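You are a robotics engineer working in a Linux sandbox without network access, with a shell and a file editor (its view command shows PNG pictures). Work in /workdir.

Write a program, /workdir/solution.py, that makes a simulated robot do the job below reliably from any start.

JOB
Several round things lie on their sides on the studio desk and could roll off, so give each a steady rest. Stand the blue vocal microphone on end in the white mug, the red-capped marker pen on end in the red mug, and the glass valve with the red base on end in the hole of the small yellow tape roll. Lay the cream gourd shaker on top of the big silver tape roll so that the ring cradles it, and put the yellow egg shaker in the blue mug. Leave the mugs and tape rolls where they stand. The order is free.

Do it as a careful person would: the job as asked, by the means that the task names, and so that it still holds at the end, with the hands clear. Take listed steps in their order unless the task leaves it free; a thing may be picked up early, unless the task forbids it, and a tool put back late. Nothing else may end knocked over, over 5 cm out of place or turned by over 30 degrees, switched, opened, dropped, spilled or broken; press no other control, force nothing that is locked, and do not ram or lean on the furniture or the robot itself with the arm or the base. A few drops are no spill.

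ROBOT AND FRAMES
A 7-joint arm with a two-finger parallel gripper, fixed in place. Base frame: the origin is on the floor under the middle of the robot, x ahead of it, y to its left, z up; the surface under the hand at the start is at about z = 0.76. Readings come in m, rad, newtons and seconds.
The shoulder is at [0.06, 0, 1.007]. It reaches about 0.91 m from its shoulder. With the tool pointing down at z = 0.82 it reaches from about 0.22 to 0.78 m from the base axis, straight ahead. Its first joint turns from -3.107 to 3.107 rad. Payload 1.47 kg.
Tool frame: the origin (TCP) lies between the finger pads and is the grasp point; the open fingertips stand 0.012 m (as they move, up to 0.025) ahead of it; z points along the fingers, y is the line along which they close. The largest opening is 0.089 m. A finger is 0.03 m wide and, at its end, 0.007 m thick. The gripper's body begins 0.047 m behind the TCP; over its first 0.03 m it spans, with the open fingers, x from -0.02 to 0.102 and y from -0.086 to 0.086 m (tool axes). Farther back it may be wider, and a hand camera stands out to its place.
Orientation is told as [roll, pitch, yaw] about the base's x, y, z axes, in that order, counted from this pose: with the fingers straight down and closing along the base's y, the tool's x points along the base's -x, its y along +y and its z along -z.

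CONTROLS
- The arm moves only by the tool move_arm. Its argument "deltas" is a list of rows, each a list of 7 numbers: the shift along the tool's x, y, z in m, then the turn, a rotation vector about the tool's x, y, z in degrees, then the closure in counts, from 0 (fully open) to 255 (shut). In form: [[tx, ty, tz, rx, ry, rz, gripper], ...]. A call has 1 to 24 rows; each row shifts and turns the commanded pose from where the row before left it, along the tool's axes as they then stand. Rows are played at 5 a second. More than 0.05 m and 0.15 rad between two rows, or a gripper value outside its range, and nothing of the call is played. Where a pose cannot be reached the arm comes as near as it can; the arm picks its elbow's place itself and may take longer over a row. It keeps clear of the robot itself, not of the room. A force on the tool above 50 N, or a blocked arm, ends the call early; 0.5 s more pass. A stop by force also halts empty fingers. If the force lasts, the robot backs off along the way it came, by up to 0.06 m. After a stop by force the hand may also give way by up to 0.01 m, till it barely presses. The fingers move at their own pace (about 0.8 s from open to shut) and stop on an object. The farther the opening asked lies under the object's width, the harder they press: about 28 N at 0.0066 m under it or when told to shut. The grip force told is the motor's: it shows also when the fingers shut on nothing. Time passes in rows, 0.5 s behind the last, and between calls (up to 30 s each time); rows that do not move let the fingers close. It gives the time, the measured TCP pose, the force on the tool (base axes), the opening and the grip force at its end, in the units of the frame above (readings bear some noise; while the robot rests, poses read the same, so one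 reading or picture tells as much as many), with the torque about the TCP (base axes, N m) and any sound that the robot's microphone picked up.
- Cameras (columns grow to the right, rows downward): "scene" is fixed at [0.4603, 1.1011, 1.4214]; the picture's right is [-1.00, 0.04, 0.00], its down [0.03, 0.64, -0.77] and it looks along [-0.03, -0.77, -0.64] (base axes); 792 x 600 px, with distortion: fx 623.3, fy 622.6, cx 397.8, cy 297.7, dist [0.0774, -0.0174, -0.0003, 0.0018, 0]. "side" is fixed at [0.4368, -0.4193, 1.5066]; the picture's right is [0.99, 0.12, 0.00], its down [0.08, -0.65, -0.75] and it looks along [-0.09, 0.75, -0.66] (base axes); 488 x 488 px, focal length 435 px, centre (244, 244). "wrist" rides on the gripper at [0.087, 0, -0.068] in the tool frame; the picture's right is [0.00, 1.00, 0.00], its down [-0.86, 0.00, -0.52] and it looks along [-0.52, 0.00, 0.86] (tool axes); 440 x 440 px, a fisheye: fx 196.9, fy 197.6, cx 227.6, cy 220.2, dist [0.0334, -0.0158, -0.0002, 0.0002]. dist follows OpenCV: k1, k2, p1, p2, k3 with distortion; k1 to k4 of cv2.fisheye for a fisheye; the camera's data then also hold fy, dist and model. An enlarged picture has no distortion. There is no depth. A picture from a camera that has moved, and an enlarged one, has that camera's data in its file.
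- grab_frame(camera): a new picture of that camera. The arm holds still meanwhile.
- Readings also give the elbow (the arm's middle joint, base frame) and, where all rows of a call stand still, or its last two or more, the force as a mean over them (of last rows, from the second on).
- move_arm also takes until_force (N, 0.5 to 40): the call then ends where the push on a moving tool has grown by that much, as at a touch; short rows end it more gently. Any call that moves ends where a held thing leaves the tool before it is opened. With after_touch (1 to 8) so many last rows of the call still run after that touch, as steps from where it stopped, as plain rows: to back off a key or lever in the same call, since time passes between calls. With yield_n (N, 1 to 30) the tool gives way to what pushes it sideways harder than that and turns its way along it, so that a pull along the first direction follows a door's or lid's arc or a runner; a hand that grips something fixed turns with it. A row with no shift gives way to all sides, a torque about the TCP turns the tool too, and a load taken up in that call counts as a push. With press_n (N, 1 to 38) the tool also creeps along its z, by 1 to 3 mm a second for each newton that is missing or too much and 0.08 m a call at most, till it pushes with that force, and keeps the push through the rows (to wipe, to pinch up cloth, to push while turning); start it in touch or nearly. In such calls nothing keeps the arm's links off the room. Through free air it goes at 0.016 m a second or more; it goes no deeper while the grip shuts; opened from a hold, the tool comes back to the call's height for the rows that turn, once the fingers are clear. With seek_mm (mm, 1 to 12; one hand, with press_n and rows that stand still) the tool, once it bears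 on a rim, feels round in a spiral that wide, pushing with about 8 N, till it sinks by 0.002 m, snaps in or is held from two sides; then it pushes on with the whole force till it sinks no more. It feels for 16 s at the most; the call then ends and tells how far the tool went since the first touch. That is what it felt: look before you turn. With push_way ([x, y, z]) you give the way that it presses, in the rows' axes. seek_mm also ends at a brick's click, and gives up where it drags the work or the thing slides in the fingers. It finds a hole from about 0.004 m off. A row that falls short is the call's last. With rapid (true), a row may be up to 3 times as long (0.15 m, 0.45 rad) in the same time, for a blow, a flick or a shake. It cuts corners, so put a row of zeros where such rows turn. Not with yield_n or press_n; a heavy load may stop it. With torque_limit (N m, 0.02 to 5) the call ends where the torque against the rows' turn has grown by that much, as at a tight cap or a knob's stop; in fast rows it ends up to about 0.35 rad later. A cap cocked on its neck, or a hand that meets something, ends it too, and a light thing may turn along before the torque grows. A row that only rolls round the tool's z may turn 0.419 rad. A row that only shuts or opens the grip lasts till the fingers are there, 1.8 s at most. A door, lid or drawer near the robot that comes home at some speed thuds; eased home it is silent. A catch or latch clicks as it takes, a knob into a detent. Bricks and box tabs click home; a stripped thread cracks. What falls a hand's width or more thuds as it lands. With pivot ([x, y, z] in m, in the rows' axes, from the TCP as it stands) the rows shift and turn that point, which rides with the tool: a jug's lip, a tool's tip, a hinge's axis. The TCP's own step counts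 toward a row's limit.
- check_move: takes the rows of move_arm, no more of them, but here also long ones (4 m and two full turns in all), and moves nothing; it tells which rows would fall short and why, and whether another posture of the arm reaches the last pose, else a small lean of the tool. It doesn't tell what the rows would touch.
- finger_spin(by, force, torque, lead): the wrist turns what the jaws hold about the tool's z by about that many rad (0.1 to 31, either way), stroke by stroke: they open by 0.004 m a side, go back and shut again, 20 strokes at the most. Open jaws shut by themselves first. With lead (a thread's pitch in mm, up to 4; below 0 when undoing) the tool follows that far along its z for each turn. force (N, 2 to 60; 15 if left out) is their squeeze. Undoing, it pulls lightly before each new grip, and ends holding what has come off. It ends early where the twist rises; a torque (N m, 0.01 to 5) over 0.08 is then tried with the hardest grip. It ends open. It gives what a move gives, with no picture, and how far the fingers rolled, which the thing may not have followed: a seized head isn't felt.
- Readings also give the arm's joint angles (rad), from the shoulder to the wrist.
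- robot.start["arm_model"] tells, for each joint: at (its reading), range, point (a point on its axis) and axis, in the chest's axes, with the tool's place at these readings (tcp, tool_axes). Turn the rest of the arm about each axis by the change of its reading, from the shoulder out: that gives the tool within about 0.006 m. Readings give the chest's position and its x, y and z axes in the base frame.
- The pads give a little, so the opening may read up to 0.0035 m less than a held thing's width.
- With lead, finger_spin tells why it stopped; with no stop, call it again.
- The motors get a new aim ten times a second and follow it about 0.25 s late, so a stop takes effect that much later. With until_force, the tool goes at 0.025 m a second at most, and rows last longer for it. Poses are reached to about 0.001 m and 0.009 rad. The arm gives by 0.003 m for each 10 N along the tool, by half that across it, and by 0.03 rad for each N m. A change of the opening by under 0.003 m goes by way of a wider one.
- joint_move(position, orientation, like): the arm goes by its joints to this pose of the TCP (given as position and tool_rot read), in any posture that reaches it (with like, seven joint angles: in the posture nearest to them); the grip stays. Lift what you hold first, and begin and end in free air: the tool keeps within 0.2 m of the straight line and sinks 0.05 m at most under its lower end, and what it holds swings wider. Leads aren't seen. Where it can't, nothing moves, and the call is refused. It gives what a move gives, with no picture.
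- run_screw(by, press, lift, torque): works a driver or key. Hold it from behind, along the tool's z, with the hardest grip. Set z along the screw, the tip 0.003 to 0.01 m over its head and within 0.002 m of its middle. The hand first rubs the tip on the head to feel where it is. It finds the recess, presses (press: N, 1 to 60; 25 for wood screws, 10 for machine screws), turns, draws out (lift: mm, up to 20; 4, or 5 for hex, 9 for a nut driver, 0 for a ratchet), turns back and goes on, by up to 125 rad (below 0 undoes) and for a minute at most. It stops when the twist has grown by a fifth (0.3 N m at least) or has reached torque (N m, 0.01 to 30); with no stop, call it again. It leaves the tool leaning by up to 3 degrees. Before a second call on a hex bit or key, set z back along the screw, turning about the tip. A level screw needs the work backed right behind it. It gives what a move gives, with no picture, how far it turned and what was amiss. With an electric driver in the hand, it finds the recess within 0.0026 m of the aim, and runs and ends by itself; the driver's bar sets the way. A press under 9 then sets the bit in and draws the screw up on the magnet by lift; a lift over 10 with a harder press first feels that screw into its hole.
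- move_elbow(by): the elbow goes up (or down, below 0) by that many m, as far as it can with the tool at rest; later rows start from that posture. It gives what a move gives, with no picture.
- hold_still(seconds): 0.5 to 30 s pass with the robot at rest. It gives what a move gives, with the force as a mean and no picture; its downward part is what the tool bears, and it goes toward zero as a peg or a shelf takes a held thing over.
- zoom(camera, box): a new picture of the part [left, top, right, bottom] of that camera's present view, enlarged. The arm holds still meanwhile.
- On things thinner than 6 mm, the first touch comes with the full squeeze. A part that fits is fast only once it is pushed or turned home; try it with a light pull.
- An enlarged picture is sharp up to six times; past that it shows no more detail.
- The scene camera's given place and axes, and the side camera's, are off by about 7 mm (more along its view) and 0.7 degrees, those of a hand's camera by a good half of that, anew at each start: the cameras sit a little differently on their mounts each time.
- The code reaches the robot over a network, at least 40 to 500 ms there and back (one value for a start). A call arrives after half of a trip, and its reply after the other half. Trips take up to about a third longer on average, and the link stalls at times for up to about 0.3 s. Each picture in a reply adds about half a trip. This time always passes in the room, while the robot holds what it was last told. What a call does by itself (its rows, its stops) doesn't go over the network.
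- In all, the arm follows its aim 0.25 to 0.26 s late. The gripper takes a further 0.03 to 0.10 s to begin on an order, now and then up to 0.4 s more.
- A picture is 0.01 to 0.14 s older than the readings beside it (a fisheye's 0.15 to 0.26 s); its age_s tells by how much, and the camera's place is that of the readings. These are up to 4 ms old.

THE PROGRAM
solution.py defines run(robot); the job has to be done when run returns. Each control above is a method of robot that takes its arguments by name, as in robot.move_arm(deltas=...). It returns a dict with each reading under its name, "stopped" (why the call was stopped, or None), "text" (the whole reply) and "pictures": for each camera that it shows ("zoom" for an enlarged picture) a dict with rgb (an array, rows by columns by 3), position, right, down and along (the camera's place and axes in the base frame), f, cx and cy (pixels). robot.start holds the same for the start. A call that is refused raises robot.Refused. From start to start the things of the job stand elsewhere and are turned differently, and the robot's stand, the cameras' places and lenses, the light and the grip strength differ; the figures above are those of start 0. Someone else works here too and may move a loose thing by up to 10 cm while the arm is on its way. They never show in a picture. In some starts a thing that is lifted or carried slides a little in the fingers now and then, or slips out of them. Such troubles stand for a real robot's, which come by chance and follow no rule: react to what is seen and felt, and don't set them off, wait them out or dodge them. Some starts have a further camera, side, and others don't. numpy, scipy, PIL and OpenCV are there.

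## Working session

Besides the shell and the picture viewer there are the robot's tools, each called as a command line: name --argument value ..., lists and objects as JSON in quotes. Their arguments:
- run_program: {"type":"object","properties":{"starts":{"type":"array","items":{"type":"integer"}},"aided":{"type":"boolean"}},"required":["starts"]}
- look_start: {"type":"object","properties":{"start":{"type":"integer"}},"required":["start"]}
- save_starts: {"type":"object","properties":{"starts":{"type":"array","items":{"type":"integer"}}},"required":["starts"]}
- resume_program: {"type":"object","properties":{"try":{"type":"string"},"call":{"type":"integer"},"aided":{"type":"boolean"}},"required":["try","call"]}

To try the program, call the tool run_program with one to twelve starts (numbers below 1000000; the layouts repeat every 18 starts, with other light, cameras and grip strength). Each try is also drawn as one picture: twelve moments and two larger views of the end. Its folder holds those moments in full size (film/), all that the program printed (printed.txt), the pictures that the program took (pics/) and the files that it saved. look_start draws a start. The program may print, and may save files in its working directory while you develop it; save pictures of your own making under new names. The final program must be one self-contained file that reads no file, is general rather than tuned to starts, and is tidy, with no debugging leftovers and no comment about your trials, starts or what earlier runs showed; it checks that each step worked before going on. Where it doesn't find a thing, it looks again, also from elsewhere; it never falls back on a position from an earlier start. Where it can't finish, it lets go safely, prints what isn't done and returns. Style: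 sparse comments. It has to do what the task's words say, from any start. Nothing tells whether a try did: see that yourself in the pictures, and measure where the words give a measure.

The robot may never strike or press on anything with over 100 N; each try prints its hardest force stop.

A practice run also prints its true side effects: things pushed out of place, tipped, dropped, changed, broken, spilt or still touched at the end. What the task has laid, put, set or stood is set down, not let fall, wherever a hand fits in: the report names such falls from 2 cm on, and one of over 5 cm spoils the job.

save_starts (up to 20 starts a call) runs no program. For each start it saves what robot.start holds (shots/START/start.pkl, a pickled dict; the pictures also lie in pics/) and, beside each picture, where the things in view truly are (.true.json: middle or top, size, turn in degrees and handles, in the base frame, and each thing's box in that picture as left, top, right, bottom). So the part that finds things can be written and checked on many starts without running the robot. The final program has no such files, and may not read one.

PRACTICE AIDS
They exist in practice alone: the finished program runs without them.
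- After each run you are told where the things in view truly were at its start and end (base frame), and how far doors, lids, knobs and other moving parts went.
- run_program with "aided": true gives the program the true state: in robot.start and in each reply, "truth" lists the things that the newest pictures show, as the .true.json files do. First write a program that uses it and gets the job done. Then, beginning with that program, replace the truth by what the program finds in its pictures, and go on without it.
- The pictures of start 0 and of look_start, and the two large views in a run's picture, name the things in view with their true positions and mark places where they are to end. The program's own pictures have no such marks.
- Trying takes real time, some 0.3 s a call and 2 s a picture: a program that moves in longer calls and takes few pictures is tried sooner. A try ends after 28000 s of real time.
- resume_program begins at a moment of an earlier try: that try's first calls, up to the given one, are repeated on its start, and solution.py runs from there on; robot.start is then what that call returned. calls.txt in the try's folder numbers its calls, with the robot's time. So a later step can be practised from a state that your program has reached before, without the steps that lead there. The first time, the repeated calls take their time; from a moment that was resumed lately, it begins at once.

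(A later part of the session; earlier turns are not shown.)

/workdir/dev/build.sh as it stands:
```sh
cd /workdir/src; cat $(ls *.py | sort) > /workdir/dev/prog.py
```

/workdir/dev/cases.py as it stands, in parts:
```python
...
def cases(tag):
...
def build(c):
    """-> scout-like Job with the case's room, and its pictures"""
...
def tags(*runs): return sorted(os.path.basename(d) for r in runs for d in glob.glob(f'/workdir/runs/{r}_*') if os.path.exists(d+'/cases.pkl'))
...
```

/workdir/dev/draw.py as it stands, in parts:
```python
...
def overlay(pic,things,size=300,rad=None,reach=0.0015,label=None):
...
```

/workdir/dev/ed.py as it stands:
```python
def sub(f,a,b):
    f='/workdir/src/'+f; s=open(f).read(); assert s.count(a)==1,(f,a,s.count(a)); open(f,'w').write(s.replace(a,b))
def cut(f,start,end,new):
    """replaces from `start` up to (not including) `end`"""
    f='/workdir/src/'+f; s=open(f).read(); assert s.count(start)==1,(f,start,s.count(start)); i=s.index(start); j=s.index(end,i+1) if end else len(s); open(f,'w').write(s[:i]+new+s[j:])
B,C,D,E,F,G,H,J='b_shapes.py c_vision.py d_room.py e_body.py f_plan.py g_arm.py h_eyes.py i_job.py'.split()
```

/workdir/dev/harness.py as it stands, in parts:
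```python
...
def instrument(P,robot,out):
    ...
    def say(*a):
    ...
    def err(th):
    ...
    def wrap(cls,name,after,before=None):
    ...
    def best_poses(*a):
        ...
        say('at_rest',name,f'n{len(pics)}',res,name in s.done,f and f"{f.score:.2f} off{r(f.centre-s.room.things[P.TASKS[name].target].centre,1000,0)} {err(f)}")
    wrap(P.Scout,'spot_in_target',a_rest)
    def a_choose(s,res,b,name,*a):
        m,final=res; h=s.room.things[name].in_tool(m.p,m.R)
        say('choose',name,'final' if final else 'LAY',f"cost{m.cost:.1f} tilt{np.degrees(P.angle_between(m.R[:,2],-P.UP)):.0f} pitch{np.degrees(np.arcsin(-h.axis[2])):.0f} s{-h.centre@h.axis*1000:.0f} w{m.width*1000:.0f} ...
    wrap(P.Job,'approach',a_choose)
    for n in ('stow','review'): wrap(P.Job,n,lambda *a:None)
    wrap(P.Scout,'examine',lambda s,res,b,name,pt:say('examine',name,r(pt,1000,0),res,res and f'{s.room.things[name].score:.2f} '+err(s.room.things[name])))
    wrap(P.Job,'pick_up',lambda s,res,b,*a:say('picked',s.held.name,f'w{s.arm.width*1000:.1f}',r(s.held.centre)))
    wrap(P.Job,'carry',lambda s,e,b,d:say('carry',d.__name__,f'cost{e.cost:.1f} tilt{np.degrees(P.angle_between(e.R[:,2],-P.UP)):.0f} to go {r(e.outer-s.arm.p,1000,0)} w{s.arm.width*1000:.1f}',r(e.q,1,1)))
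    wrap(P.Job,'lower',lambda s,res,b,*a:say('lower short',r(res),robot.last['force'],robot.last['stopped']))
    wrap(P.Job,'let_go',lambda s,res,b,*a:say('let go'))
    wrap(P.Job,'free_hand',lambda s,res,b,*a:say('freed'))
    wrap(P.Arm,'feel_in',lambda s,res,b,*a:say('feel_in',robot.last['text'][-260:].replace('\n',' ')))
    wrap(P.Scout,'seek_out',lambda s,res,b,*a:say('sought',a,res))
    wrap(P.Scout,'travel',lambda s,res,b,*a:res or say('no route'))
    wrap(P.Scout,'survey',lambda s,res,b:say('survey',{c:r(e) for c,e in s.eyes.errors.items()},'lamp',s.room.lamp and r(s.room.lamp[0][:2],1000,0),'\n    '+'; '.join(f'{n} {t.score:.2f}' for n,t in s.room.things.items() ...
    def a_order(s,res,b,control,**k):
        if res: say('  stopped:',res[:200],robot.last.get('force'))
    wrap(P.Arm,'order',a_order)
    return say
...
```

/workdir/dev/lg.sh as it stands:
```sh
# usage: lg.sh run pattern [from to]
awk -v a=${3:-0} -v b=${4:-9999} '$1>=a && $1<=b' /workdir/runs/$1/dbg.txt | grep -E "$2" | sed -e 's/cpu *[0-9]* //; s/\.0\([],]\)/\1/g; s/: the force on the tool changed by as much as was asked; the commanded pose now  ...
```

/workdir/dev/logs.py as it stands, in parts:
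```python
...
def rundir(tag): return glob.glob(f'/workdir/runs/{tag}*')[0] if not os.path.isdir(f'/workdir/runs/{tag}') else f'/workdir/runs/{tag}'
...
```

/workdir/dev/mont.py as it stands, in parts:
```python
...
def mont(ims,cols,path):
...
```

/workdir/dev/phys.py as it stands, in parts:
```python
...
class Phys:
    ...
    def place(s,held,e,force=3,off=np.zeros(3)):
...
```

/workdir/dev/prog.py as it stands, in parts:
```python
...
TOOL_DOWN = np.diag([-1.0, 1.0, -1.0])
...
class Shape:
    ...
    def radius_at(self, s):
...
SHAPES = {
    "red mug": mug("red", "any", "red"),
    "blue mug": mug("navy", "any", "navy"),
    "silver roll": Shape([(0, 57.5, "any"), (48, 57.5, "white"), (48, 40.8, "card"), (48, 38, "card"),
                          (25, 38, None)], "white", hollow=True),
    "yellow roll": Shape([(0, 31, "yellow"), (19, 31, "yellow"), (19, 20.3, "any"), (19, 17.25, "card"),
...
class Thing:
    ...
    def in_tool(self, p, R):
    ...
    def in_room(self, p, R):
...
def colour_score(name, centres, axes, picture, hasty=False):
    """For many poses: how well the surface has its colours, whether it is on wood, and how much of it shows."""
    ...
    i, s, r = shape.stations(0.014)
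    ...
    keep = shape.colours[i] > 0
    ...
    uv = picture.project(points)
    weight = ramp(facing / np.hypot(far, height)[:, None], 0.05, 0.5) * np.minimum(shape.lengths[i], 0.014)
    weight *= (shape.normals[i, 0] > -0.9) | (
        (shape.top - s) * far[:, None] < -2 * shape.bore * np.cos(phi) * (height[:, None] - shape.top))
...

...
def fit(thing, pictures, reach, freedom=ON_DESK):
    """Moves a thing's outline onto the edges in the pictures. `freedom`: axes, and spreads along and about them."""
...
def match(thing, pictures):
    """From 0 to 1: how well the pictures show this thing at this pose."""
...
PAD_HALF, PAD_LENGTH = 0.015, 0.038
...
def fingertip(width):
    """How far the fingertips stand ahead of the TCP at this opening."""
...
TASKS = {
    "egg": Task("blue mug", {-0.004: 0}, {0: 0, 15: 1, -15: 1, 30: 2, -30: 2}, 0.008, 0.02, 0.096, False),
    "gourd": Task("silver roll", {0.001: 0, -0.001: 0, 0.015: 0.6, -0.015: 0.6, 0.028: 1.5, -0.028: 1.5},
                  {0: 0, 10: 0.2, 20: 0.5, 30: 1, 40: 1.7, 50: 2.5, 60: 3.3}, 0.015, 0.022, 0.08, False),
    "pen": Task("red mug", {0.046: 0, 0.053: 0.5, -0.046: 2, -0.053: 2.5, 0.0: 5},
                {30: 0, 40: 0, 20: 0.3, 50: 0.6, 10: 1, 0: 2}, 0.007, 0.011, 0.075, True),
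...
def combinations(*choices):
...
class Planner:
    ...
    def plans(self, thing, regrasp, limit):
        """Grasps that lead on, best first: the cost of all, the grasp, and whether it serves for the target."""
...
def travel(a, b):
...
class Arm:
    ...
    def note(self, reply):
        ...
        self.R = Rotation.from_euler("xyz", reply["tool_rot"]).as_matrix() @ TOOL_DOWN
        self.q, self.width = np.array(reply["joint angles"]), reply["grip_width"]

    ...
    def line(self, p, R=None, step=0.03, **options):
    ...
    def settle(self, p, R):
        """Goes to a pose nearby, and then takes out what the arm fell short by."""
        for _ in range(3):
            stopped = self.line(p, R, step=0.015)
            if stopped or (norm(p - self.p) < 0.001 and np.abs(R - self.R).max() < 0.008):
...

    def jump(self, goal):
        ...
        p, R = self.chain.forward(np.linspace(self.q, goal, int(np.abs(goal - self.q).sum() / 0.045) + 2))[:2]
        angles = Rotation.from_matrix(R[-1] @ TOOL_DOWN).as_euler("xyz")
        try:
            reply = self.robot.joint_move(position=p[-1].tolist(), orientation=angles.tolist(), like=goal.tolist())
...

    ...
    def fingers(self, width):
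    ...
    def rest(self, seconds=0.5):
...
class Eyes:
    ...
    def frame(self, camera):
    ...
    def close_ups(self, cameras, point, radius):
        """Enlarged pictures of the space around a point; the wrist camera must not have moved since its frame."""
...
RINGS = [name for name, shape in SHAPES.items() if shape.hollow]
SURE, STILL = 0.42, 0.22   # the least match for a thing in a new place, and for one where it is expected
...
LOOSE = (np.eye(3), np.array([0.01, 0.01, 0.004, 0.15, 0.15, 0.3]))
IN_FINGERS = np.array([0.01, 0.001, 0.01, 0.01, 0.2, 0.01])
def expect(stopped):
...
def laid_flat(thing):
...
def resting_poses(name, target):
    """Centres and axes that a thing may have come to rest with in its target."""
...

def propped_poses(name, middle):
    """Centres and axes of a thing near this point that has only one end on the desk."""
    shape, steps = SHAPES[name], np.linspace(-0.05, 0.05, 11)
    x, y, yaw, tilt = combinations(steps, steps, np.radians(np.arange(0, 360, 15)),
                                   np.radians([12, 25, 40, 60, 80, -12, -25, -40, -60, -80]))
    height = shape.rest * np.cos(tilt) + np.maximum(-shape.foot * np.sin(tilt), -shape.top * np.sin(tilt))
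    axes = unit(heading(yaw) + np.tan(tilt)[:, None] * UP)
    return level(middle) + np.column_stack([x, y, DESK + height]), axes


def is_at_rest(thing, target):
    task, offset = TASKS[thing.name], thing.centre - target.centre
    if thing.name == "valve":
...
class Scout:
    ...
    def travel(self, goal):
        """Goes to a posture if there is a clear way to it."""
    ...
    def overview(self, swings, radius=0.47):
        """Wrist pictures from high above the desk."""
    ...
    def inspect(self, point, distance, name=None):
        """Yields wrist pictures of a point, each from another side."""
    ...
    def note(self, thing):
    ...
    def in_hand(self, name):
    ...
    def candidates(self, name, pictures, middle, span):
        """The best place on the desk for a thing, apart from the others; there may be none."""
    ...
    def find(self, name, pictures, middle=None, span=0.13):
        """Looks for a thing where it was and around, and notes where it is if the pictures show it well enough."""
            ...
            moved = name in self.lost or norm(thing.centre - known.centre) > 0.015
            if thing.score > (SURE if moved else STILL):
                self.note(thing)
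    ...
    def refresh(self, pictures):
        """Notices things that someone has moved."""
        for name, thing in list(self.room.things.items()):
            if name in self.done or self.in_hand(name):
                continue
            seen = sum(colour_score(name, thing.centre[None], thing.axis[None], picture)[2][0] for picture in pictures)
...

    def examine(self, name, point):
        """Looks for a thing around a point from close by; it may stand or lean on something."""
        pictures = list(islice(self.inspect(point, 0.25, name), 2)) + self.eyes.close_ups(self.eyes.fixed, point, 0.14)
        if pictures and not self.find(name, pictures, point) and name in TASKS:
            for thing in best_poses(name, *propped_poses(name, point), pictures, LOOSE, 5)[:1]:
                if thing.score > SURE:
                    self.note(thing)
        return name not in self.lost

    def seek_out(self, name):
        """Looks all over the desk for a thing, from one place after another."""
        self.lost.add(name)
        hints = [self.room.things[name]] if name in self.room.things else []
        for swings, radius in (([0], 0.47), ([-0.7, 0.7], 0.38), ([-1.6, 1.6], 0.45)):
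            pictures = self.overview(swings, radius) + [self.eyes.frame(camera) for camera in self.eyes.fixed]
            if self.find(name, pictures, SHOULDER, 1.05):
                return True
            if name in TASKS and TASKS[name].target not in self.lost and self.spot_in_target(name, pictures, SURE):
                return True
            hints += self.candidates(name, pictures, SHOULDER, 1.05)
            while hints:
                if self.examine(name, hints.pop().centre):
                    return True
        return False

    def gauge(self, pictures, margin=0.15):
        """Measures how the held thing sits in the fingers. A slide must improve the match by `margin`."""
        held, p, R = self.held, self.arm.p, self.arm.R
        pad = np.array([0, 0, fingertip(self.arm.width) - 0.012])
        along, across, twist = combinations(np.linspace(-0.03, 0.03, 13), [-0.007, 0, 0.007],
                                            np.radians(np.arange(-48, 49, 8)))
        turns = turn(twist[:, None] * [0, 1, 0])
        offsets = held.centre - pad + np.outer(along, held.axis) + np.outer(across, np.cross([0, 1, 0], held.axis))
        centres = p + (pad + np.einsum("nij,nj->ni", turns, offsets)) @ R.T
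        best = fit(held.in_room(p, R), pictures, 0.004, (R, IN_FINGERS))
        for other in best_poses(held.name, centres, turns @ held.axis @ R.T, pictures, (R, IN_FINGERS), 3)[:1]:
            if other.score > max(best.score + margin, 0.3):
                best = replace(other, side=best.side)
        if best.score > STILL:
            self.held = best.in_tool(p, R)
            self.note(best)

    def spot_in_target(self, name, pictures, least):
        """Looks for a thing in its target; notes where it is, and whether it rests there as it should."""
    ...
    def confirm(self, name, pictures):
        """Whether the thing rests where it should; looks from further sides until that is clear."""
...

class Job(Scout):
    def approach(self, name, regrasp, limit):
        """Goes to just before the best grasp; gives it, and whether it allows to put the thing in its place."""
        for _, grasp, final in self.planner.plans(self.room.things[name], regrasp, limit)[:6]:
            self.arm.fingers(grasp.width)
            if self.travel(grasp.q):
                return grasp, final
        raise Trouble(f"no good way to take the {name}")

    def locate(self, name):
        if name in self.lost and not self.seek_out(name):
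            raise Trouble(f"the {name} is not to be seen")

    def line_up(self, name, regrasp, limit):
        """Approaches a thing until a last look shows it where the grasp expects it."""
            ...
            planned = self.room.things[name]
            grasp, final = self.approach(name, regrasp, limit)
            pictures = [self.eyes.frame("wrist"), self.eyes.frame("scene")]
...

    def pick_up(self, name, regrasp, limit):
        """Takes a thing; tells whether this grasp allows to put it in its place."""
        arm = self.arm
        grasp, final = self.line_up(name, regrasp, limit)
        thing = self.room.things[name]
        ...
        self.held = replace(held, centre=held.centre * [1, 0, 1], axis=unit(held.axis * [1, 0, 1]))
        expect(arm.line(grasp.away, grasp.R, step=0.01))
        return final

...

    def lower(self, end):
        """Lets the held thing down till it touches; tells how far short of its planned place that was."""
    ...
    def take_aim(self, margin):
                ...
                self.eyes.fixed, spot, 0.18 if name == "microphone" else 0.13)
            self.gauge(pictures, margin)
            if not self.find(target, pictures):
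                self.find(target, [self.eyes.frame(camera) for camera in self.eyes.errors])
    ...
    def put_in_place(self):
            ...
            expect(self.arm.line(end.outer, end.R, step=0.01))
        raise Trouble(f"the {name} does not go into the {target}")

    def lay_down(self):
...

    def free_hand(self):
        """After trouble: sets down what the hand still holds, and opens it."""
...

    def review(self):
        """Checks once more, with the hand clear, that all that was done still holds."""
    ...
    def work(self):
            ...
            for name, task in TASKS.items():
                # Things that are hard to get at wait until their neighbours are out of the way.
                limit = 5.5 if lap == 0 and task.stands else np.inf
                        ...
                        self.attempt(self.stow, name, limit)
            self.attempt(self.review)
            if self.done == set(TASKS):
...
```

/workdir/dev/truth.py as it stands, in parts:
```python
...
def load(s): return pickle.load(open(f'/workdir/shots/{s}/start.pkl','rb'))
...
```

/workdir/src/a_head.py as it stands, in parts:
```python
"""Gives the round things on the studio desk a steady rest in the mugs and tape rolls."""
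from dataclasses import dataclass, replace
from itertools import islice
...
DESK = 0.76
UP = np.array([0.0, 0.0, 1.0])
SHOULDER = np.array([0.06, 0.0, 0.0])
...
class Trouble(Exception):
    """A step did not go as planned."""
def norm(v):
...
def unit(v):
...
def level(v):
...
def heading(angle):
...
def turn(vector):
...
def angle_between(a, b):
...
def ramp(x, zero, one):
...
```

View /workdir/runs/017_start32/film.png

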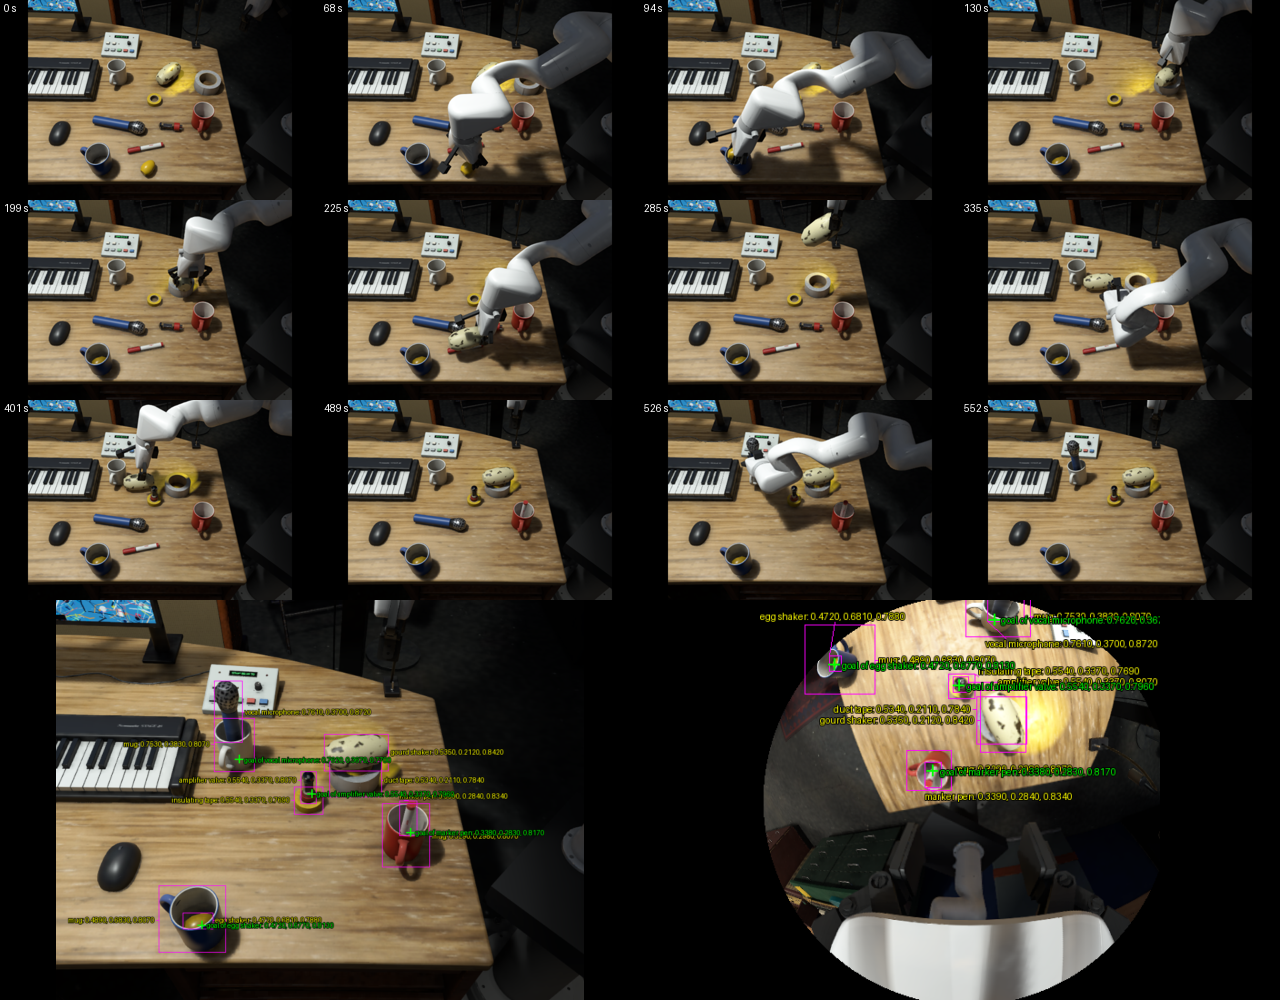

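```bash
cd /workdir; cat > dev/held.py <<'EOF'
import sys; sys.path.insert(0,'/workdir/dev')
from cases import *
L=pickle.load(open(rundir(sys.argv[1])+'/log.pkl','rb'))
for i in range(int(sys.argv[2]),int(sys.argv[3])+1):
    n,a,r=L[i]
    if isinstance(r,str): print(i,n,r); continue
    if 'grip_width' not in r: continue
    p=np.array(r['position']); R=Rotation.from_euler('xyz',r['tool_rot']).as_matrix()@TOOL_DOWN
    T=[t for t in r.get('truth',[]) if any(k in t['name'] for k in sys.argv[4:])]
    f=lambda v:np.round(np.array(v)*1000).astype(int).tolist()
    print(i,n[:5],r['clock'],f(p),f"w{r['grip_width']*1000:.1f} g{r['gripper_force']:.0f} F{r['force']} T{r['torque']}",*[f"| {f(t['centre'])} in{f((t['centre']-p)@R)} y{t['yaw']:.0f} t{t.get('tilt')}" for t in T],(r['stopped'] or '')[:24])
EOF
python dev/held.py 017_start32 50 61 gourd duct | sed 's/, /,/g'; echo; python dev/held.py 017_start6 117 128 micro| sed 's/, /,/g'; echo; python dev/held.py 017_start16 124 131 micro| sed 's/, /,/g'
```

```text
50 move_ 119.5 [607,192,869] w88.8 g0 F[-0.1,0.6,-0.2] T[0.02,-0.02,-0.02] | [607,192,795] in[0,0,74] y94 t0 | [450,103,784] in[-70,-167,85] y-161 t0 
51 move_ 123.2 [609,192,798] w88.8 g0 F[-0.6,0.5,-0.1] T[-0.02,0.03,-0.01] | [607,192,795] in[0,-2,3] y94 t0 | [450,103,784] in[-70,-168,14] y-161 t0 
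52 move_ 125.0 [609,192,799] w71.2 g24 F[-0.7,-0.7,1.8] T[-0.04,0.05,-0.04] | [609,192,795] in[0,0,4] y95 t0 | [450,103,784] in[-70,-168,15] y-161 t0 
53 move_ 126.5 [609,192,829] w71.0 g23 F[0.1,-0.2,-1.7] T[0.0,-0.02,-0.01] | [609,191,825] in[-1,0,4] y95 t0 | [450,103,784] in[-70,-168,45] y-161 t0 
54 joint 129.1 [451,104,887] w50.6 g20 F[-1.8,-1.9,13.4] T[0.2,0.09,0.04] | [450,112,841] in[7,0,46] y93 t5 | [450,103,784] in[-2,-2,103] y-160 t0 
55 move_ 130.0 [451,105,887] w50.6 g20 F[-5.8,-3.7,27.4] T[0.29,0.26,-0.05] | [450,112,841] in[7,-1,46] y93 t5 | [450,103,784] in[-3,-2,103] y-160 t0 
56 move_ 130.9 [451,105,887] w50.6 g20 F[-8.2,-6.5,42.0] T[0.49,0.46,0.06] | [450,112,841] in[7,-1,46] y93 t5 | [450,103,784] in[-3,-2,103] y-160 t0 
57 move_ 131.9 [453,106,892] w43.2 g12 F[-1.7,0.8,8.4] T[0.16,0.05,0.05] | [452,113,841] in[6,0,51] y93 t6 | [450,103,784] in[-5,-4,107] y-160 t0 stopped in row 1: the fo
58 hold_ 134.1 [453,106,894] w38.5 g20 F[-4.3,0.0,14.9] T[0.16,0.1,0.0] | [452,114,841] in[7,-1,54] y93 t6 | [450,103,784] in[-4,-4,110] y-160 t0 
59 joint 136.4 [527,202,900] w22.4 g6 F[-2.9,-0.3,7.0] T[0.11,-0.05,-0.04] | [515,211,841] in[15,-2,60] y142 t9 | [524,196,784] in[-2,-9,116] y-113 t0 the force on the tool pa
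60 move_ 138.4 [529,200,900] w42.4 g0 F[0.1,-1.3,-0.1] T[0.0,0.01,0.01] | [515,207,840] in[15,-5,60] y139 t8 | [524,196,784] in[1,-9,116] y-113 t0 
61 move_ 141.9 [528,200,964] w42.4 g0 F[-0.2,-0.7,-0.7] T[0.0,-0.03,0.02] | [515,207,840] in[14,-5,124] y139 t8 | [524,196,784] in[0,-8,180] y-113 t0 

117 move_ 217.4 [550,495,860] w55.9 g0 F[-0.4,-0.7,0.1] T[0.0,-0.03,-0.01] | [583,527,784] in[21,1,86] y-45 t0 
118 move_ 218.2 [549,495,860] w55.9 g0 F[0.5,-0.3,0.4] T[-0.03,0.03,0.03] | [583,527,784] in[22,1,86] y-45 t0 
119 move_ 221.6 [563,509,793] w55.9 g0 F[-0.7,1.2,-0.2] T[0.03,-0.01,-0.01] | [583,527,784] in[23,1,17] y-45 t0 
120 move_ 222.8 [563,509,793] w33.5 g27 F[1.3,0.7,1.3] T[-0.04,0.1,-0.01] | [582,528,784] in[23,0,17] y-45 t0 
121 move_ 224.2 [560,506,821] w29.0 g28 F[0.9,-0.8,-1.5] T[0.0,0.01,0.02] | [581,527,787] in[18,0,41] y-45 t3 
122 joint_move it found no way there; nothing moved
123 move_ 231.2 [613,469,882] w28.2 g27 F[-0.3,-0.6,-3.2] T[-0.01,0.02,-0.02] | [635,481,836] in[11,0,51] y-15 t36 
124 move_ 236.6 [676,414,963] w28.2 g28 F[0.0,0.3,-2.1] T[0.04,0.06,0.02] | [705,415,918] in[10,0,52] y19 t63 
125 move_ 241.7 [723,347,1058] w28.2 g27 F[0.3,0.1,-3.1] T[0.06,0.09,0.0] | [758,336,1020] in[10,0,52] y44 t87 
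126 joint 243.1 [738,291,1027] w0.3 g23 F[0.7,0.0,1.0] T[0.02,0.04,-0.03] | [781,200,783] in[167,-83,187] y-29 t41 the held thing left the 
127 hold_ 245.2 [739,289,1023] w0.3 g22 F[0.2,0.3,-0.2] T[0.04,0.01,0.01] | [781,201,783] in[164,-79,184] y-30 t36 
128 move_ 246.2 [739,289,1023] w20.9 g0 F[0.8,0.0,-0.1] T[0.03,0.0,-0.02] | [781,201,783] in[164,-79,184] y-30 t36 

124 move_ 226.2 [516,568,860] w55.6 g0 F[-0.7,0.1,-0.2] T[0.03,0.03,0.01] | [496,583,784] in[-23,-2,76] y128 t0 
125 move_ 227.1 [515,570,860] w55.6 g0 F[-0.4,-0.2,-0.6] T[0.0,0.02,-0.01] | [496,583,784] in[-24,0,76] y128 t0 
126 move_ 230.7 [515,593,794] w55.6 g0 F[-0.2,-0.4,0.6] T[0.0,0.01,0.02] | [496,583,784] in[-23,-1,6] y128 t0 
127 move_ 232.0 [515,594,794] w32.5 g21 F[-0.9,-0.6,-0.4] T[0.08,-0.08,0.03] | [496,583,784] in[-23,-1,6] y128 t0 
128 move_ 233.4 [515,589,824] w32.5 g21 F[0.2,-1.2,-3.3] T[0.02,-0.03,0.03] | [496,579,814] in[-23,-1,6] y128 t0 
129 joint 238.1 [656,327,971] w0.2 g17 F[-0.5,-0.4,-0.2] T[0.03,0.01,0.05] | [585,397,781] in[-200,-78,1] y98 t72 the held thing left the 
130 hold_ 240.2 [656,328,970] w0.2 g17 F[0.1,-0.2,-0.6] T[0.01,0.0,0.05] | [585,397,781] in[-199,-78,2] y98 t72 
131 move_ 241.4 [656,328,970] w20.9 g0 F[0.3,0.4,-0.5] T[0.0,0.02,0.01] | [585,397,781] in[-199,-78,2] y98 t72 
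```

```bash
cd /workdir; sh dev/lg.sh 017_start12 . 140 345 | grep -vE 'carry|find yellow roll n3 True|stopped: stopped in row' | cut -c1-150 | head -70
```

```text
141  292.4s at_rest microphone n3 False False 0.27 off[-7,-2,110] err[9,-9,-2] yaw -48/-26 elev 88/tilt88 z[0.766,0.979]
148  300.2s at_rest microphone n4 True True 0.48 off[-12,7,111] err[4,-0,-1] yaw -51/-26 elev 88/tilt88 z[0.766,0.979]
150  310.9s choose valve final cost0.0 tilt20 pitch20 s23 w55 [0.9,0.8,0,1.2,-0.1,1.5,-0.2]
153  312.3s find valve n2 True 0.69 at [406,396] err[-0,-1,0] yaw 62/62 elev 0/tilt0 z[0.76,0.791]
159  324.3s picked valve w30.7 [-16.9,-0,21.4]
166  332.0s gauge valve 0.50 [0.55,0.01,0] moved [3.1,0.2,16.9] 24.8deg err[9,-14,-4] yaw 120/-60 elev 65/tilt89 z[0.801,0.896] w30.7
173  345.0s lower short 7.3 [-0.3,-0.4,0.7] stopped in row 9
174  361.7s feel_in ce the first touch: [-0.0035,0.0041,-0.0076] chest position: [0.0002,0,1.007] chest axes: [[1,0,0],[0,1,0],[0,0,1]] stopped in row
177  363.0s find yellow roll n2 True 0.32 at [535,312] err[-0,1,0]
180  369.9s let go
184  371.2s at_rest valve n3 False False 0.30 off[12,5,46] err[8,24,12] yaw 22/-72 elev 56/tilt1 z[0.778,0.81]
190  377.0s at_rest valve n4 False False 0.25 off[8,8,45] err[5,27,11] yaw 21/-72 elev 62/tilt1 z[0.778,0.81]
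196  386.5s at_rest valve n4 False False 0.31 off[-7,8,50] err[-10,27,16] yaw 118/-72 elev 71/tilt1 z[0.778,0.81]
196  386.5s stow TROUBLE the valve is not seen at rest
197  392.7s freed
202  395.8s find valve n3 True 0.46 at [546,273] err[8,-20,-18] yaw -72/-72 elev 0/tilt1 z[0.778,0.81]
202  395.8s sought ('valve',) True
202  395.8s approach TROUBLE no good way to take the valve
203  409.3s freed
210  411.7s at_rest egg n5 False False 0.10 off[-12,9,29] err[-18,11,1] yaw -100/67 elev -0/tilt36 z[0.758,0.819]
216  420.0s at_rest egg n4 True True 0.88 off[7,-2,25] err[-0,-1,-3] yaw 70/67 elev 3/tilt36 z[0.758,0.819]
221  439.1s choose valve final cost2.9 tilt19 pitch10 s21 w55 [0.5,0.2,-0,2.3,0.3,0.4,1.4]
224  440.4s find valve n2 True 0.50 at [562,282] err[24,-11,-19] yaw -73/-72 elev 0/tilt1 z[0.778,0.81]
226  450.6s choose valve final cost3.4 tilt19 pitch10 s21 w55 [0.4,0.2,-0,2.2,0.3,0.4,1.4]
229  451.9s find valve n2 True 0.50 at [562,282] err[24,-11,-19] yaw -74/-72 elev 0/tilt1 z[0.778,0.81]
233  462.5s picked valve w29.3 [-16.8,0,23]
243  472.7s gauge valve 0.38 [0.44,0,0.05] moved [-2.6,-0.2,1.4] 23.9deg err[15,-15,19] yaw 133/-65 elev 66/tilt87 z[0.778,0.875] w29.3
247  483.4s lower short 19.7 [-0.2,0.1,1.1] stopped in row 6
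256  489.6s gauge valve 0.54 [0.65,0.14,0.34] moved [-24.7,0.4,0.2] 5.5deg err[7,-12,-11] yaw -62/-76 elev 85/tilt64 z[0.787,0.889] w29.3
263  497.1s gauge valve 0.61 [0.73,0.12,0] moved [2.1,0.5,-1.4] 0.3deg err[6,-12,-8] yaw -154/-77 elev 90/tilt69 z[0.806,0.909] w29.3
266  504.6s lower short 10.8 [0.4,-0.1,1] stopped in row 5
267  522.0s feel_in .306] elbow: [0.1979,0.2043,1.1725] joints allow a turn about the tool's z of: [1.745,-5.411] the tool went since the first touch:
270  523.3s find yellow roll n2 False 0.70 at [531,314] err[5,-16,0]
276  529.5s gauge valve 0.61 [0.73,0.11,0] moved [0.6,0.1,-0.4] 0.1deg err[6,-12,-7] yaw -164/-76 elev 90/tilt69 z[0.803,0.906] w29.3
279  538.0s lower short 11.5 [0.2,0.2,1] stopped in row 5
280  555.4s feel_in .309] elbow: [0.1936,0.2105,1.173] joints allow a turn about the tool's z of: [1.745,-5.411] the tool went since the first touch: 
283  556.7s find yellow roll n2 True 0.40 at [521,332] err[-1,0,0]
284  560.1s stow TROUBLE the valve does not go into the yellow roll
292  572.3s gauge valve 0.55 [0.72,0.01,0.18] moved [0.8,0.1,0] 0.4deg err[8,-1,-14] yaw -156/-149 elev 0/tilt21 z[0.808,0.87] w29.3
294  578.9s lower short 17.5 [0.4,0,0.6] stopped in row 8
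297  583.6s let go
300  584.9s find valve n2 True 0.67 at [376,438] err[-2,-1,0] yaw -149/-149 elev -0/tilt0 z[0.76,0.791]
300  584.9s freed
302  597.6s choose valve final cost1.4 tilt40 pitch40 s23 w55 [1.1,0.1,-0.1,2.5,-1.7,0.3,2.1]
305  598.9s find valve n2 True 0.59 at [377,438] err[-1,-1,0] yaw -149/-149 elev -0/tilt0 z[0.76,0.791]
309  608.0s picked valve w30.8 [8.4,0,25.8]
320  635.3s gauge valve 0.79 [0.6,0.59,0.86] moved [1.7,0.2,1.7] 0.3deg err[0,-0,-1] yaw -37/-12 elev 90/tilt90 z[0.798,0.894] w30.8
325  646.7s lower short -2.1 [-0.4,-0.9,0.7] stopped in row 15
331  654.1s let go
335  655.4s at_rest valve n3 True True 0.52 off[1,0,48] err[0,-0,1] yaw 105/-12 elev 89/tilt90 z[0.76,0.855]
342  661.3s at_rest egg n5 False False 0.05 off[-1,1,28] err[-8,3,0] yaw 99/67 elev 2/tilt36 z[0.758,0.819]
```

```bash
cd /workdir; export OPENBLAS_NUM_THREADS=1; cat > dev/v_gauge.py <<'EOF'
import sys; sys.path.insert(0,'/workdir/dev')
from cases import *
ims=[]
for tag in tags('016','017'):
    c=[c for c in cases(tag) if c['kind']=='gauge' and c['name']==sys.argv[1]][0]
    job,pics=build(c); a=job.arm; prior=Thing(c['name'],c['args'][0],c['args'][1],0,c['args'][2]).in_room(a.p,a.R)
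    t=fit(prior,pics,0.004,(a.R,IN_FINGERS)); p=pics[0]
    col,_,seen=colour_score(t.name,t.centre[None],t.axis[None],p)
    ims.append(overlay(p,[t],300,rad=0.04,label=f"{tag[4:]} m{match(t,[p]):.2f} c{col[0]:.2f} all{t.score:.2f}"))
mont(ims[:15],5,'/workdir/v/a.png')
EOF
python dev/v_gauge.py valve
```

```text
(no output)
```

View /workdir/v/a.png

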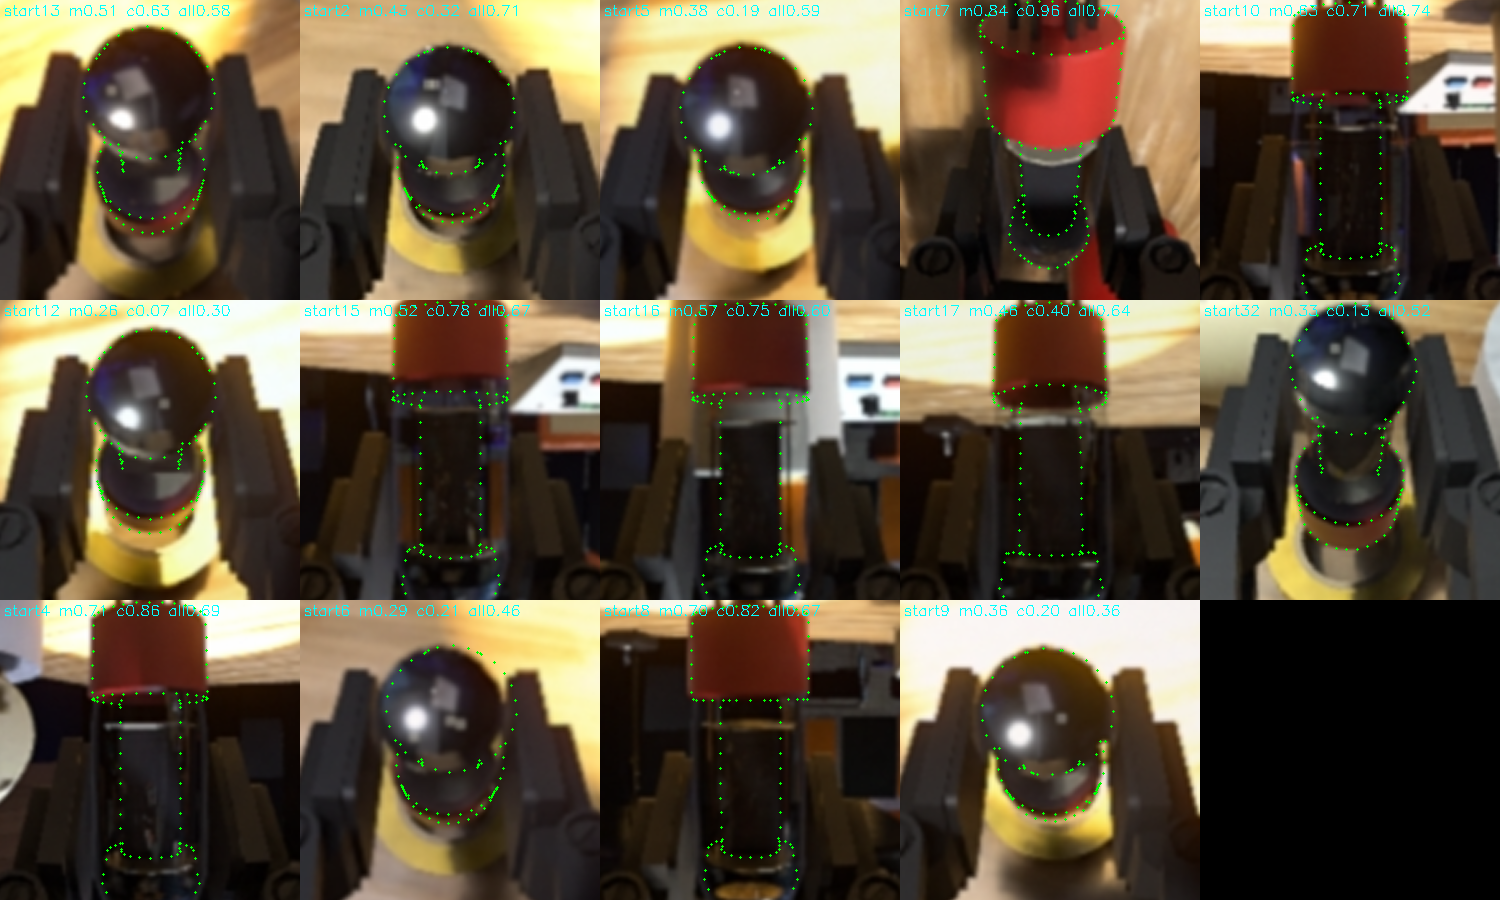

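```bash
cd /workdir; cat > dev/widths.py <<'EOF'
import sys; sys.path.insert(0,'/workdir/dev')
from cases import *
out={}; FF={}
for tag in tags(*sys.argv[1:]):
    L=pickle.load(open(rundir(tag)+'/log.pkl','rb')); cur=None
    for i,(n,a,r) in enumerate(L):
        if not isinstance(r,dict) or 'grip_width' not in r: continue
        w=r['grip_width']*1000
        if n=='move_arm' and a['deltas'][-1][6]<250:
            if cur: out.setdefault(cur[0],[]).append(f'{cur[1]:.1f}'+(f'{cur[2]-cur[1]:+.1f}' if abs(cur[2]-cur[1])>0.35 else '')); FF.setdefault(cur[0],[]).append(round(cur[3],1))
            cur=None
        elif cur: cur[2]=min(cur[2],w); cur[3]=max(cur[3],r['force'][2] if n=='joint_move' else -9)
        elif n=='move_arm' and w>5: cur=['pen' if w<24 else 'valve' if w<31.7 else 'mic' if w<36 else 'egg' if w<50 else 'gourd',w,w,-9]
for k,v in out.items(): print(k,' '.join(v)); print('   max Fz after joint moves',sorted(FF[k])[-4:])
EOF
python dev/widths.py 014 015 016 017; python -c "import scipy; print(scipy.__version__)"
```

```text
egg 45.1 44.6 45.4 44.5 43.1 45.6-45.6 44.4 45.8-0.6 44.7 45.2 45.2-1.3 45.2 45.2 45.1 45.0 45.6 45.7 45.8 44.9 44.9 45.2 44.9
   max Fz after joint moves [0.3, 0.5, 0.7, 1.0]
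gourd 75.5 72.2-1.8 73.2 76.0 70.4 72.7 75.3-4.3 74.8 70.6 73.0-3.1 74.8 70.3 75.0 75.2 75.6 75.6-0.6 71.2-48.8 71.2 72.8 74.8 70.6 70.8
   max Fz after joint moves [-0.5, -0.4, -0.2, 13.4]
pen 16.9 19.6-1.6 20.0 17.6 20.1 16.9 20.1 17.0 20.2 17.5 19.9 16.5 19.8 20.4-0.5 17.0 17.0 20.1 16.8 19.9 20.2 20.0 20.4
   max Fz after joint moves [0.5, 0.6, 0.6, 0.7]
mic 33.5 34.1 33.5 32.2 33.4 33.5 33.2 33.5 33.6 33.6-0.4 32.8 33.9 33.6 33.6 33.3 33.9 33.6 32.5-32.3 32.9 33.7 33.6 33.6 34.2 33.5-33.2 33.2-1.0 33.4 32.3
   max Fz after joint moves [-2.0, -1.8, -0.2, 1.0]
valve 30.9 30.6-0.4 30.6 30.8 30.9 30.7 31.0 29.5 30.8 30.6 31.5-0.9 31.0 30.6 30.9 30.7 29.3 30.8 31.2 30.9 30.8 31.1 30.9 30.7 30.9 30.7
   max Fz after joint moves [0.5, 0.7, 0.7, 3.4]
1.16.1
```

```bash
cd /workdir; export OPENBLAS_NUM_THREADS=1; python - <<'E'
import sys; sys.path.insert(0,'/workdir/dev')
from ed import *
sub(C,"    weight = ramp(facing / np.hypot(far, height)[:, None], 0.05, 0.5) * np.minimum(shape.lengths[i], 0.014)\n",
"""    grazing = 0.05 if shape.hollow else 0.2
    weight = ramp(facing / np.hypot(far, height)[:, None], grazing, grazing + 0.45) * np.minimum(shape.lengths[i], 0.014)
""")
sub(G,'''        self.q, self.width = np.array(reply["joint angles"]), reply["grip_width"]''','''        self.q, self.width, self.force = np.array(reply["joint angles"]), reply["grip_width"], reply["force"]''')
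sub(G,"self.line(p, R, step=0.015)","self.line(p, R, step=0.005, until_force=10)")
sub(G,'''        angles = Rotation.from_matrix(R[-1] @ TOOL_DOWN).as_euler("xyz")
''','''        with warnings.catch_warnings(action="ignore"):   # a level tool has no unique roll and yaw
            angles = Rotation.from_matrix(R[-1] @ TOOL_DOWN).as_euler("xyz")
''')
sub('a_head.py',"from dataclasses","import warnings\nfrom dataclasses")
cut(J,"def propped_poses(","def is_at_rest(",'''def propped_poses(name, middle):
    """Centres and axes of a thing near this point that lies on a tape roll, or has only one end on the desk."""
    shape, steps = SHAPES[name], np.linspace(-0.05, 0.05, 11)
    postures = [(0, SHAPES[roll].top) for roll in RINGS if "roll" in roll]
    postures += [(tilt, shape.top * abs(np.sin(tilt))) for tilt in np.radians(np.outer([1, -1], [12, 25, 40, 60, 80])).flat]
    x, y, yaw, k = combinations(steps, steps, np.radians(np.arange(0, 360, 15)), range(len(postures)))
    tilt, lift = np.array(postures)[k].T
    axes = unit(heading(yaw) + np.tan(tilt)[:, None] * UP)
    return level(middle) + np.column_stack([x, y, DESK + shape.rest * np.cos(tilt) + lift]), axes


''')
sub(J,"            if thing.score > (SURE if moved else STILL):","            if thing.score > (SURE if moved else STILL):")
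cut(J,"    def examine(self","    def spot_in_target(",'''    def examine(self, name, point):
        """Looks for a thing around a point from close by; it may have come to rest on or in something."""
        pictures = list(islice(self.inspect(point, 0.25, name), 2)) + self.eyes.close_ups(self.eyes.fixed, point, 0.14)
        if not pictures:
            return False
        flat = self.room.things[name].score if self.find(name, pictures, point) else 0
        if name in TASKS and flat < 0.65:
            for thing in best_poses(name, *propped_poses(name, point), pictures, LOOSE, 6)[:1]:
                if thing.score > max(flat + 0.06, SURE):
                    self.note(thing)
        return name not in self.lost

    def seek_out(self, name):
        """Looks all over the desk for a thing, from one place after another."""
        self.lost.add(name)
        hints = [replace(self.room.things[name], score=0.3)] if name in self.room.things else []
        for swings, radius in (([0], 0.47), ([-0.7, 0.7], 0.38), ([-1.6, 1.6], 0.45)):
            pictures = self.overview(swings, radius) + [self.eyes.frame(camera) for camera in self.eyes.fixed]
            self.refresh(pictures)
            hints += self.candidates(name, pictures, SHOULDER, 1.05)
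            if name in TASKS and TASKS[name].target not in self.lost:
                poses = resting_poses(name, self.room.things[TASKS[name].target])
                hints += best_poses(name, *poses, pictures, LOOSE, 3)[:1]
            hints.sort(key=lambda hint: -hint.score)
            if any(self.examine(name, hint.centre) for hint in hints[:2]):
                return True
            hints = hints[2:]
        return False

    def gauge(self, pictures, margin=0.15):
        """Measures how the held thing sits in the fingers, and tells whether it has slid or turned there.

        A pose far from the known one must match the pictures better by `margin`.
        """
        held, p, R = self.held, self.arm.p, self.arm.R
        pad = np.array([0, 0, fingertip(self.arm.width) - 0.012])
        along, across, twist = combinations(np.linspace(-0.03, 0.03, 13), [-0.007, 0, 0.007],
                                            np.radians(np.arange(-48, 49, 8)))
        turns = turn(twist[:, None] * [0, 1, 0])
        offsets = held.centre - pad + np.outer(along, held.axis) + np.outer(across, np.cross([0, 1, 0], held.axis))
        centres = p + (pad + np.einsum("nij,nj->ni", turns, offsets)) @ R.T
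        best = fit(held.in_room(p, R), pictures, 0.004, (R, IN_FINGERS))
        for other in best_poses(held.name, centres, turns @ held.axis @ R.T, pictures, (R, IN_FINGERS), 3)[:1]:
            if other.score > max(best.score + margin, 0.3):
                best = replace(other, side=best.side)
        if best.score > STILL:
            self.held = best.in_tool(p, R)
            self.note(best)
        return norm(self.held.centre - held.centre) > 0.007 or angle_between(self.held.axis, held.axis) > 0.12

''')
sub(J,'''            if name in self.done or self.in_hand(name):
                continue''','''            if name in self.done | self.lost or self.in_hand(name):
                continue''')
cut(J,"class Job(Scout):","    def locate(",'''class Job(Scout):
    def __init__(self, robot):
        super().__init__(robot)
        self.grip = 0.0   # the opening at which the held thing was last measured

    def approach(self, name, regrasp):
        """Goes to just before the best grasp; gives it, and whether it allows to put the thing in its place."""
        for _, grasp, final in self.planner.plans(self.room.things[name], regrasp, np.inf)[:6]:
            self.arm.fingers(grasp.width)
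            if self.travel(grasp.q):
                return grasp, final
        raise Trouble(f"no way to take the {name}")

''')
sub(J,"def line_up(self, name, regrasp, limit):","def line_up(self, name, regrasp):")
sub(J,"self.approach(name, regrasp, limit)","self.approach(name, regrasp)")
sub(J,"def pick_up(self, name, regrasp, limit):","def pick_up(self, name, regrasp):")
sub(J,"self.line_up(name, regrasp, limit)","self.line_up(name, regrasp)")
cut(J,"        expect(arm.line(grasp.away, grasp.R, step=0.01))\n","    def lower(self",'''        self.grip = arm.width
        expect(arm.line(grasp.away, grasp.R, step=0.01))
        self.check_grip(near_desk=True)
        return final

    def holds(self):
        return self.held is not None and self.arm.width > 0.5 * self.held.shape.radius

    def check_grip(self, near_desk=False):
        """Fingers that have closed further have the thing only by their tips. It is then set down if that is near."""
        arm, held = self.arm, self.held
        if not self.holds():
            raise Trouble(f"the {held.name} slipped out")
        if arm.width > self.grip - {"gourd": 0.0065, "pen": 0.004}.get(held.name, 0.0022):
            return
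        out = unit(UP - held.axis[2] * held.axis)
        reach = ([0, 0, fingertip(arm.width)] - held.centre) @ out + PAD_HALF * abs(out[0])
        beyond = np.sqrt(max(held.shape.radius_at(0.0) ** 2 - (arm.width / 2 - 0.001) ** 2, 0))
        self.held, self.grip = replace(held, centre=held.centre + (reach + beyond) * out), arm.width
        if near_desk or arm.force[2] > 3:
            self.set_down_here()
            raise Trouble(f"the {held.name} slid out to the fingertips")

    def carry(self, destinations):
        """Takes the held thing to just above the best of the destinations that it can get to."""
        arm = self.arm

        def here(end):
            return norm(end.outer - arm.p) < 0.03 and np.abs(end.R - arm.R).max() < 0.2

        self.check_grip()
        ends = sorted(destinations(self.held, arm.width),
                      key=lambda end: end.cost + 2 * travel(arm.q, end.q) - here(end))
        for end in ends[:2] + ends[2:30:4]:
            if here(end) or self.travel(end.q):
                self.check_grip()
                expect(arm.settle(end.outer, end.R))
                self.note(self.held.in_room(arm.p, arm.R))
                return end
        raise Trouble(f"no way to put the {self.held.name} down")

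''')
sub(J,'''            self.gauge(pictures, margin)
''','''            if self.gauge(pictures, margin) and name == "valve":   # its hole leaves no room for doubt
                raise Trouble("the valve has slid in the fingers")
''')
sub(J,'''        raise Trouble(f"the {name} does not go into the {target}")''','''        self.lost.add(target)
        raise Trouble(f"the {name} does not go into the {target}")''')
cut(J,"    def free_hand(self):","    def review(",'''    def set_down_here(self):
        """Lowers the hand till what it may still hold touches something, opens it and draws it back."""
        arm = self.arm
        if self.holds() and arm.force[2] < 3:
            arm.line(level(arm.p) + DESK * UP, step=0.003, until_force=3)
        self.note(laid_flat(self.held.in_room(arm.p, arm.R)))
        self.lost.add(self.held.name)
        arm.fingers(min(arm.width + 0.03, 2 * self.held.shape.radius + 0.015))
        self.held = None
        arm.line(arm.p + 0.03 * UP - 0.03 * arm.R[:, 2], step=0.005, until_force=10)

    def recover(self):
        """After trouble: sets down what the hand still holds, and takes the hand out of the way."""
        arm = self.arm
        arm.rest(1.0)
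        with suppress(Trouble, ValueError):
            if self.holds():
                self.check_grip()
                if norm(arm.force) > 5:
                    arm.line(arm.p + 0.015 * unit(arm.force), step=0.003, until_force=10)
                self.lay_down()
        if self.held is not None:
            self.set_down_here()
        with suppress(Trouble):
            self.overview([0])

    def stow(self, name):
        target = TASKS[name].target
        self.locate(target)
        self.locate(name)
        if is_at_rest(self.room.things[name], self.room.things[target]):
            return self.done.add(name)
        if not self.pick_up(name, regrasp=True):
            self.lay_down()
            self.locate(name)
            self.pick_up(name, regrasp=False)
        self.put_in_place()
        if not self.confirm(name, [self.eyes.frame("wrist")]):
            raise Trouble(f"the {name} is not seen at rest")

    def attempt(self, step, *arguments):
        try:
            step(*arguments)
        except (Trouble, ValueError) as trouble:
            print(f"Trouble: {trouble}")
            self.recover()
            return False
        return True

    def hemmed_in(self, name):
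        return name not in self.lost and not self.planner.plans(self.room.things[name], True, 5.5)

''')
cut(J,"                # Things that are hard to get at wait","            self.attempt(self.review)",'''                if lap == 0 and task.stands and self.hemmed_in(name):
                    continue   # it waits until its neighbours are out of the way
                for _ in range(2):
                    if name not in self.done:
                        self.attempt(self.stow, name)
''')
sub('a_head.py',"from dataclasses","from contextlib import suppress\nfrom dataclasses")
s=open('/workdir/dev/harness.py').read()
s=s.replace("wrap(P.Job,'free_hand',lambda s,res,b,*a:say('freed'))","wrap(P.Job,'recover',lambda s,res,b,*a:say('recovered'))\n    wrap(P.Job,'set_down_here',lambda s,res,b,*a:say('set down here'))\n    wrap(P.Job,'check_grip',lambda s,res,b,*a,**k:s.held is b or say('SAGGED',err(s.held.in_room(s.arm.p,s.arm.R))),lambda s,*a,**k:s.held)\n    wrap(P.Job,'hemmed_in',lambda s,res,b,n:res and say('postponed',n))")
s=s.replace("lambda s,res,b,*a:say('picked'","lambda s,res,b,*a,**k:say('picked'")
open('/workdir/dev/harness.py','w').write(s)
E
sh dev/build.sh; python --version; cat > dev/t_gauge0.py <<'EOF'
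import sys; sys.path.insert(0,'/workdir/dev')
from cases import *
out={}
for tag in tags(*sys.argv[1:]):
    seen=set()
    for c in cases(tag):
        n=c['name']
        if c['kind']!='gauge' or n in seen or not c['truth']: continue
        seen.add(n)
        job,pics=build(c); a=job.arm; prior=Thing(n,c['args'][0],c['args'][1],0,c['args'][2]); T=np.array(c['truth']['centre']); txt=''
        for ps in ([pics,[p for p in pics if not p.label.startswith('side')]] if n=='valve' else [[p for p in pics if not p.label.startswith('side')]]):
            job.held=prior; slid=job.gauge(ps); h=job.held; e=norm(h.in_room(a.p,a.R).centre-T)*1000
            txt+=f"{h.score:.2f}"+(f"!{tag}:e{e:.0f}d{np.degrees(angle_between(h.axis,prior.axis)):.0f}" if slid else '')+'/'
        out.setdefault(n,[]).append(txt[:-1])
for n,v in out.items(): print(n,' '.join(v))
EOF
time python dev/t_gauge0.py 014 015 016 017
```

```text
Python 3.13.15
egg 0.71 0.51 0.76 0.48 0.56 0.68 0.70 0.54 0.72 0.64 0.72 0.72 0.73 0.75 0.67 0.72 0.75 0.60 0.72 0.76 0.76
gourd 0.55 0.45 0.62 0.48 0.55 0.00 0.55 0.45 0.34 0.66 0.39 0.44 0.64 0.00 0.45 0.53 0.43 0.40 0.51 0.44
pen 0.65 0.29 0.75 0.42 0.71 0.41 0.56 0.62 0.50 0.62 0.56 0.62 0.41 0.57 0.61 0.00 0.44 0.42 0.49 0.55 0.25 0.43
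microphone 0.51 0.41 0.51 0.32 0.30 0.46 0.60 0.67 0.25 0.51 0.54 0.46 0.23 0.33 0.36 0.52 0.55 0.45 0.59 0.60 0.41 0.44
valve 0.55/0.53 0.53/0.53 0.66/0.64 0.60/0.56 0.78/0.77 0.71/0.71 0.67/0.67 0.56!015_start7:e6d12/0.56!015_start7:e6d12 0.59/0.57 0.75/0.75 0.63/0.63 0.77/0.69 0.74/0.62 0.51/0.51 0.67/0.67 0.61/0.61 0.64/0.47 0.53/0.51!017_start32:e8d11 0.69/0.70 0.50/0.44 0.67/0.70 0.51/0.53
real	2m41.034s
user	2m32.025s
sys	0m4.458s
```

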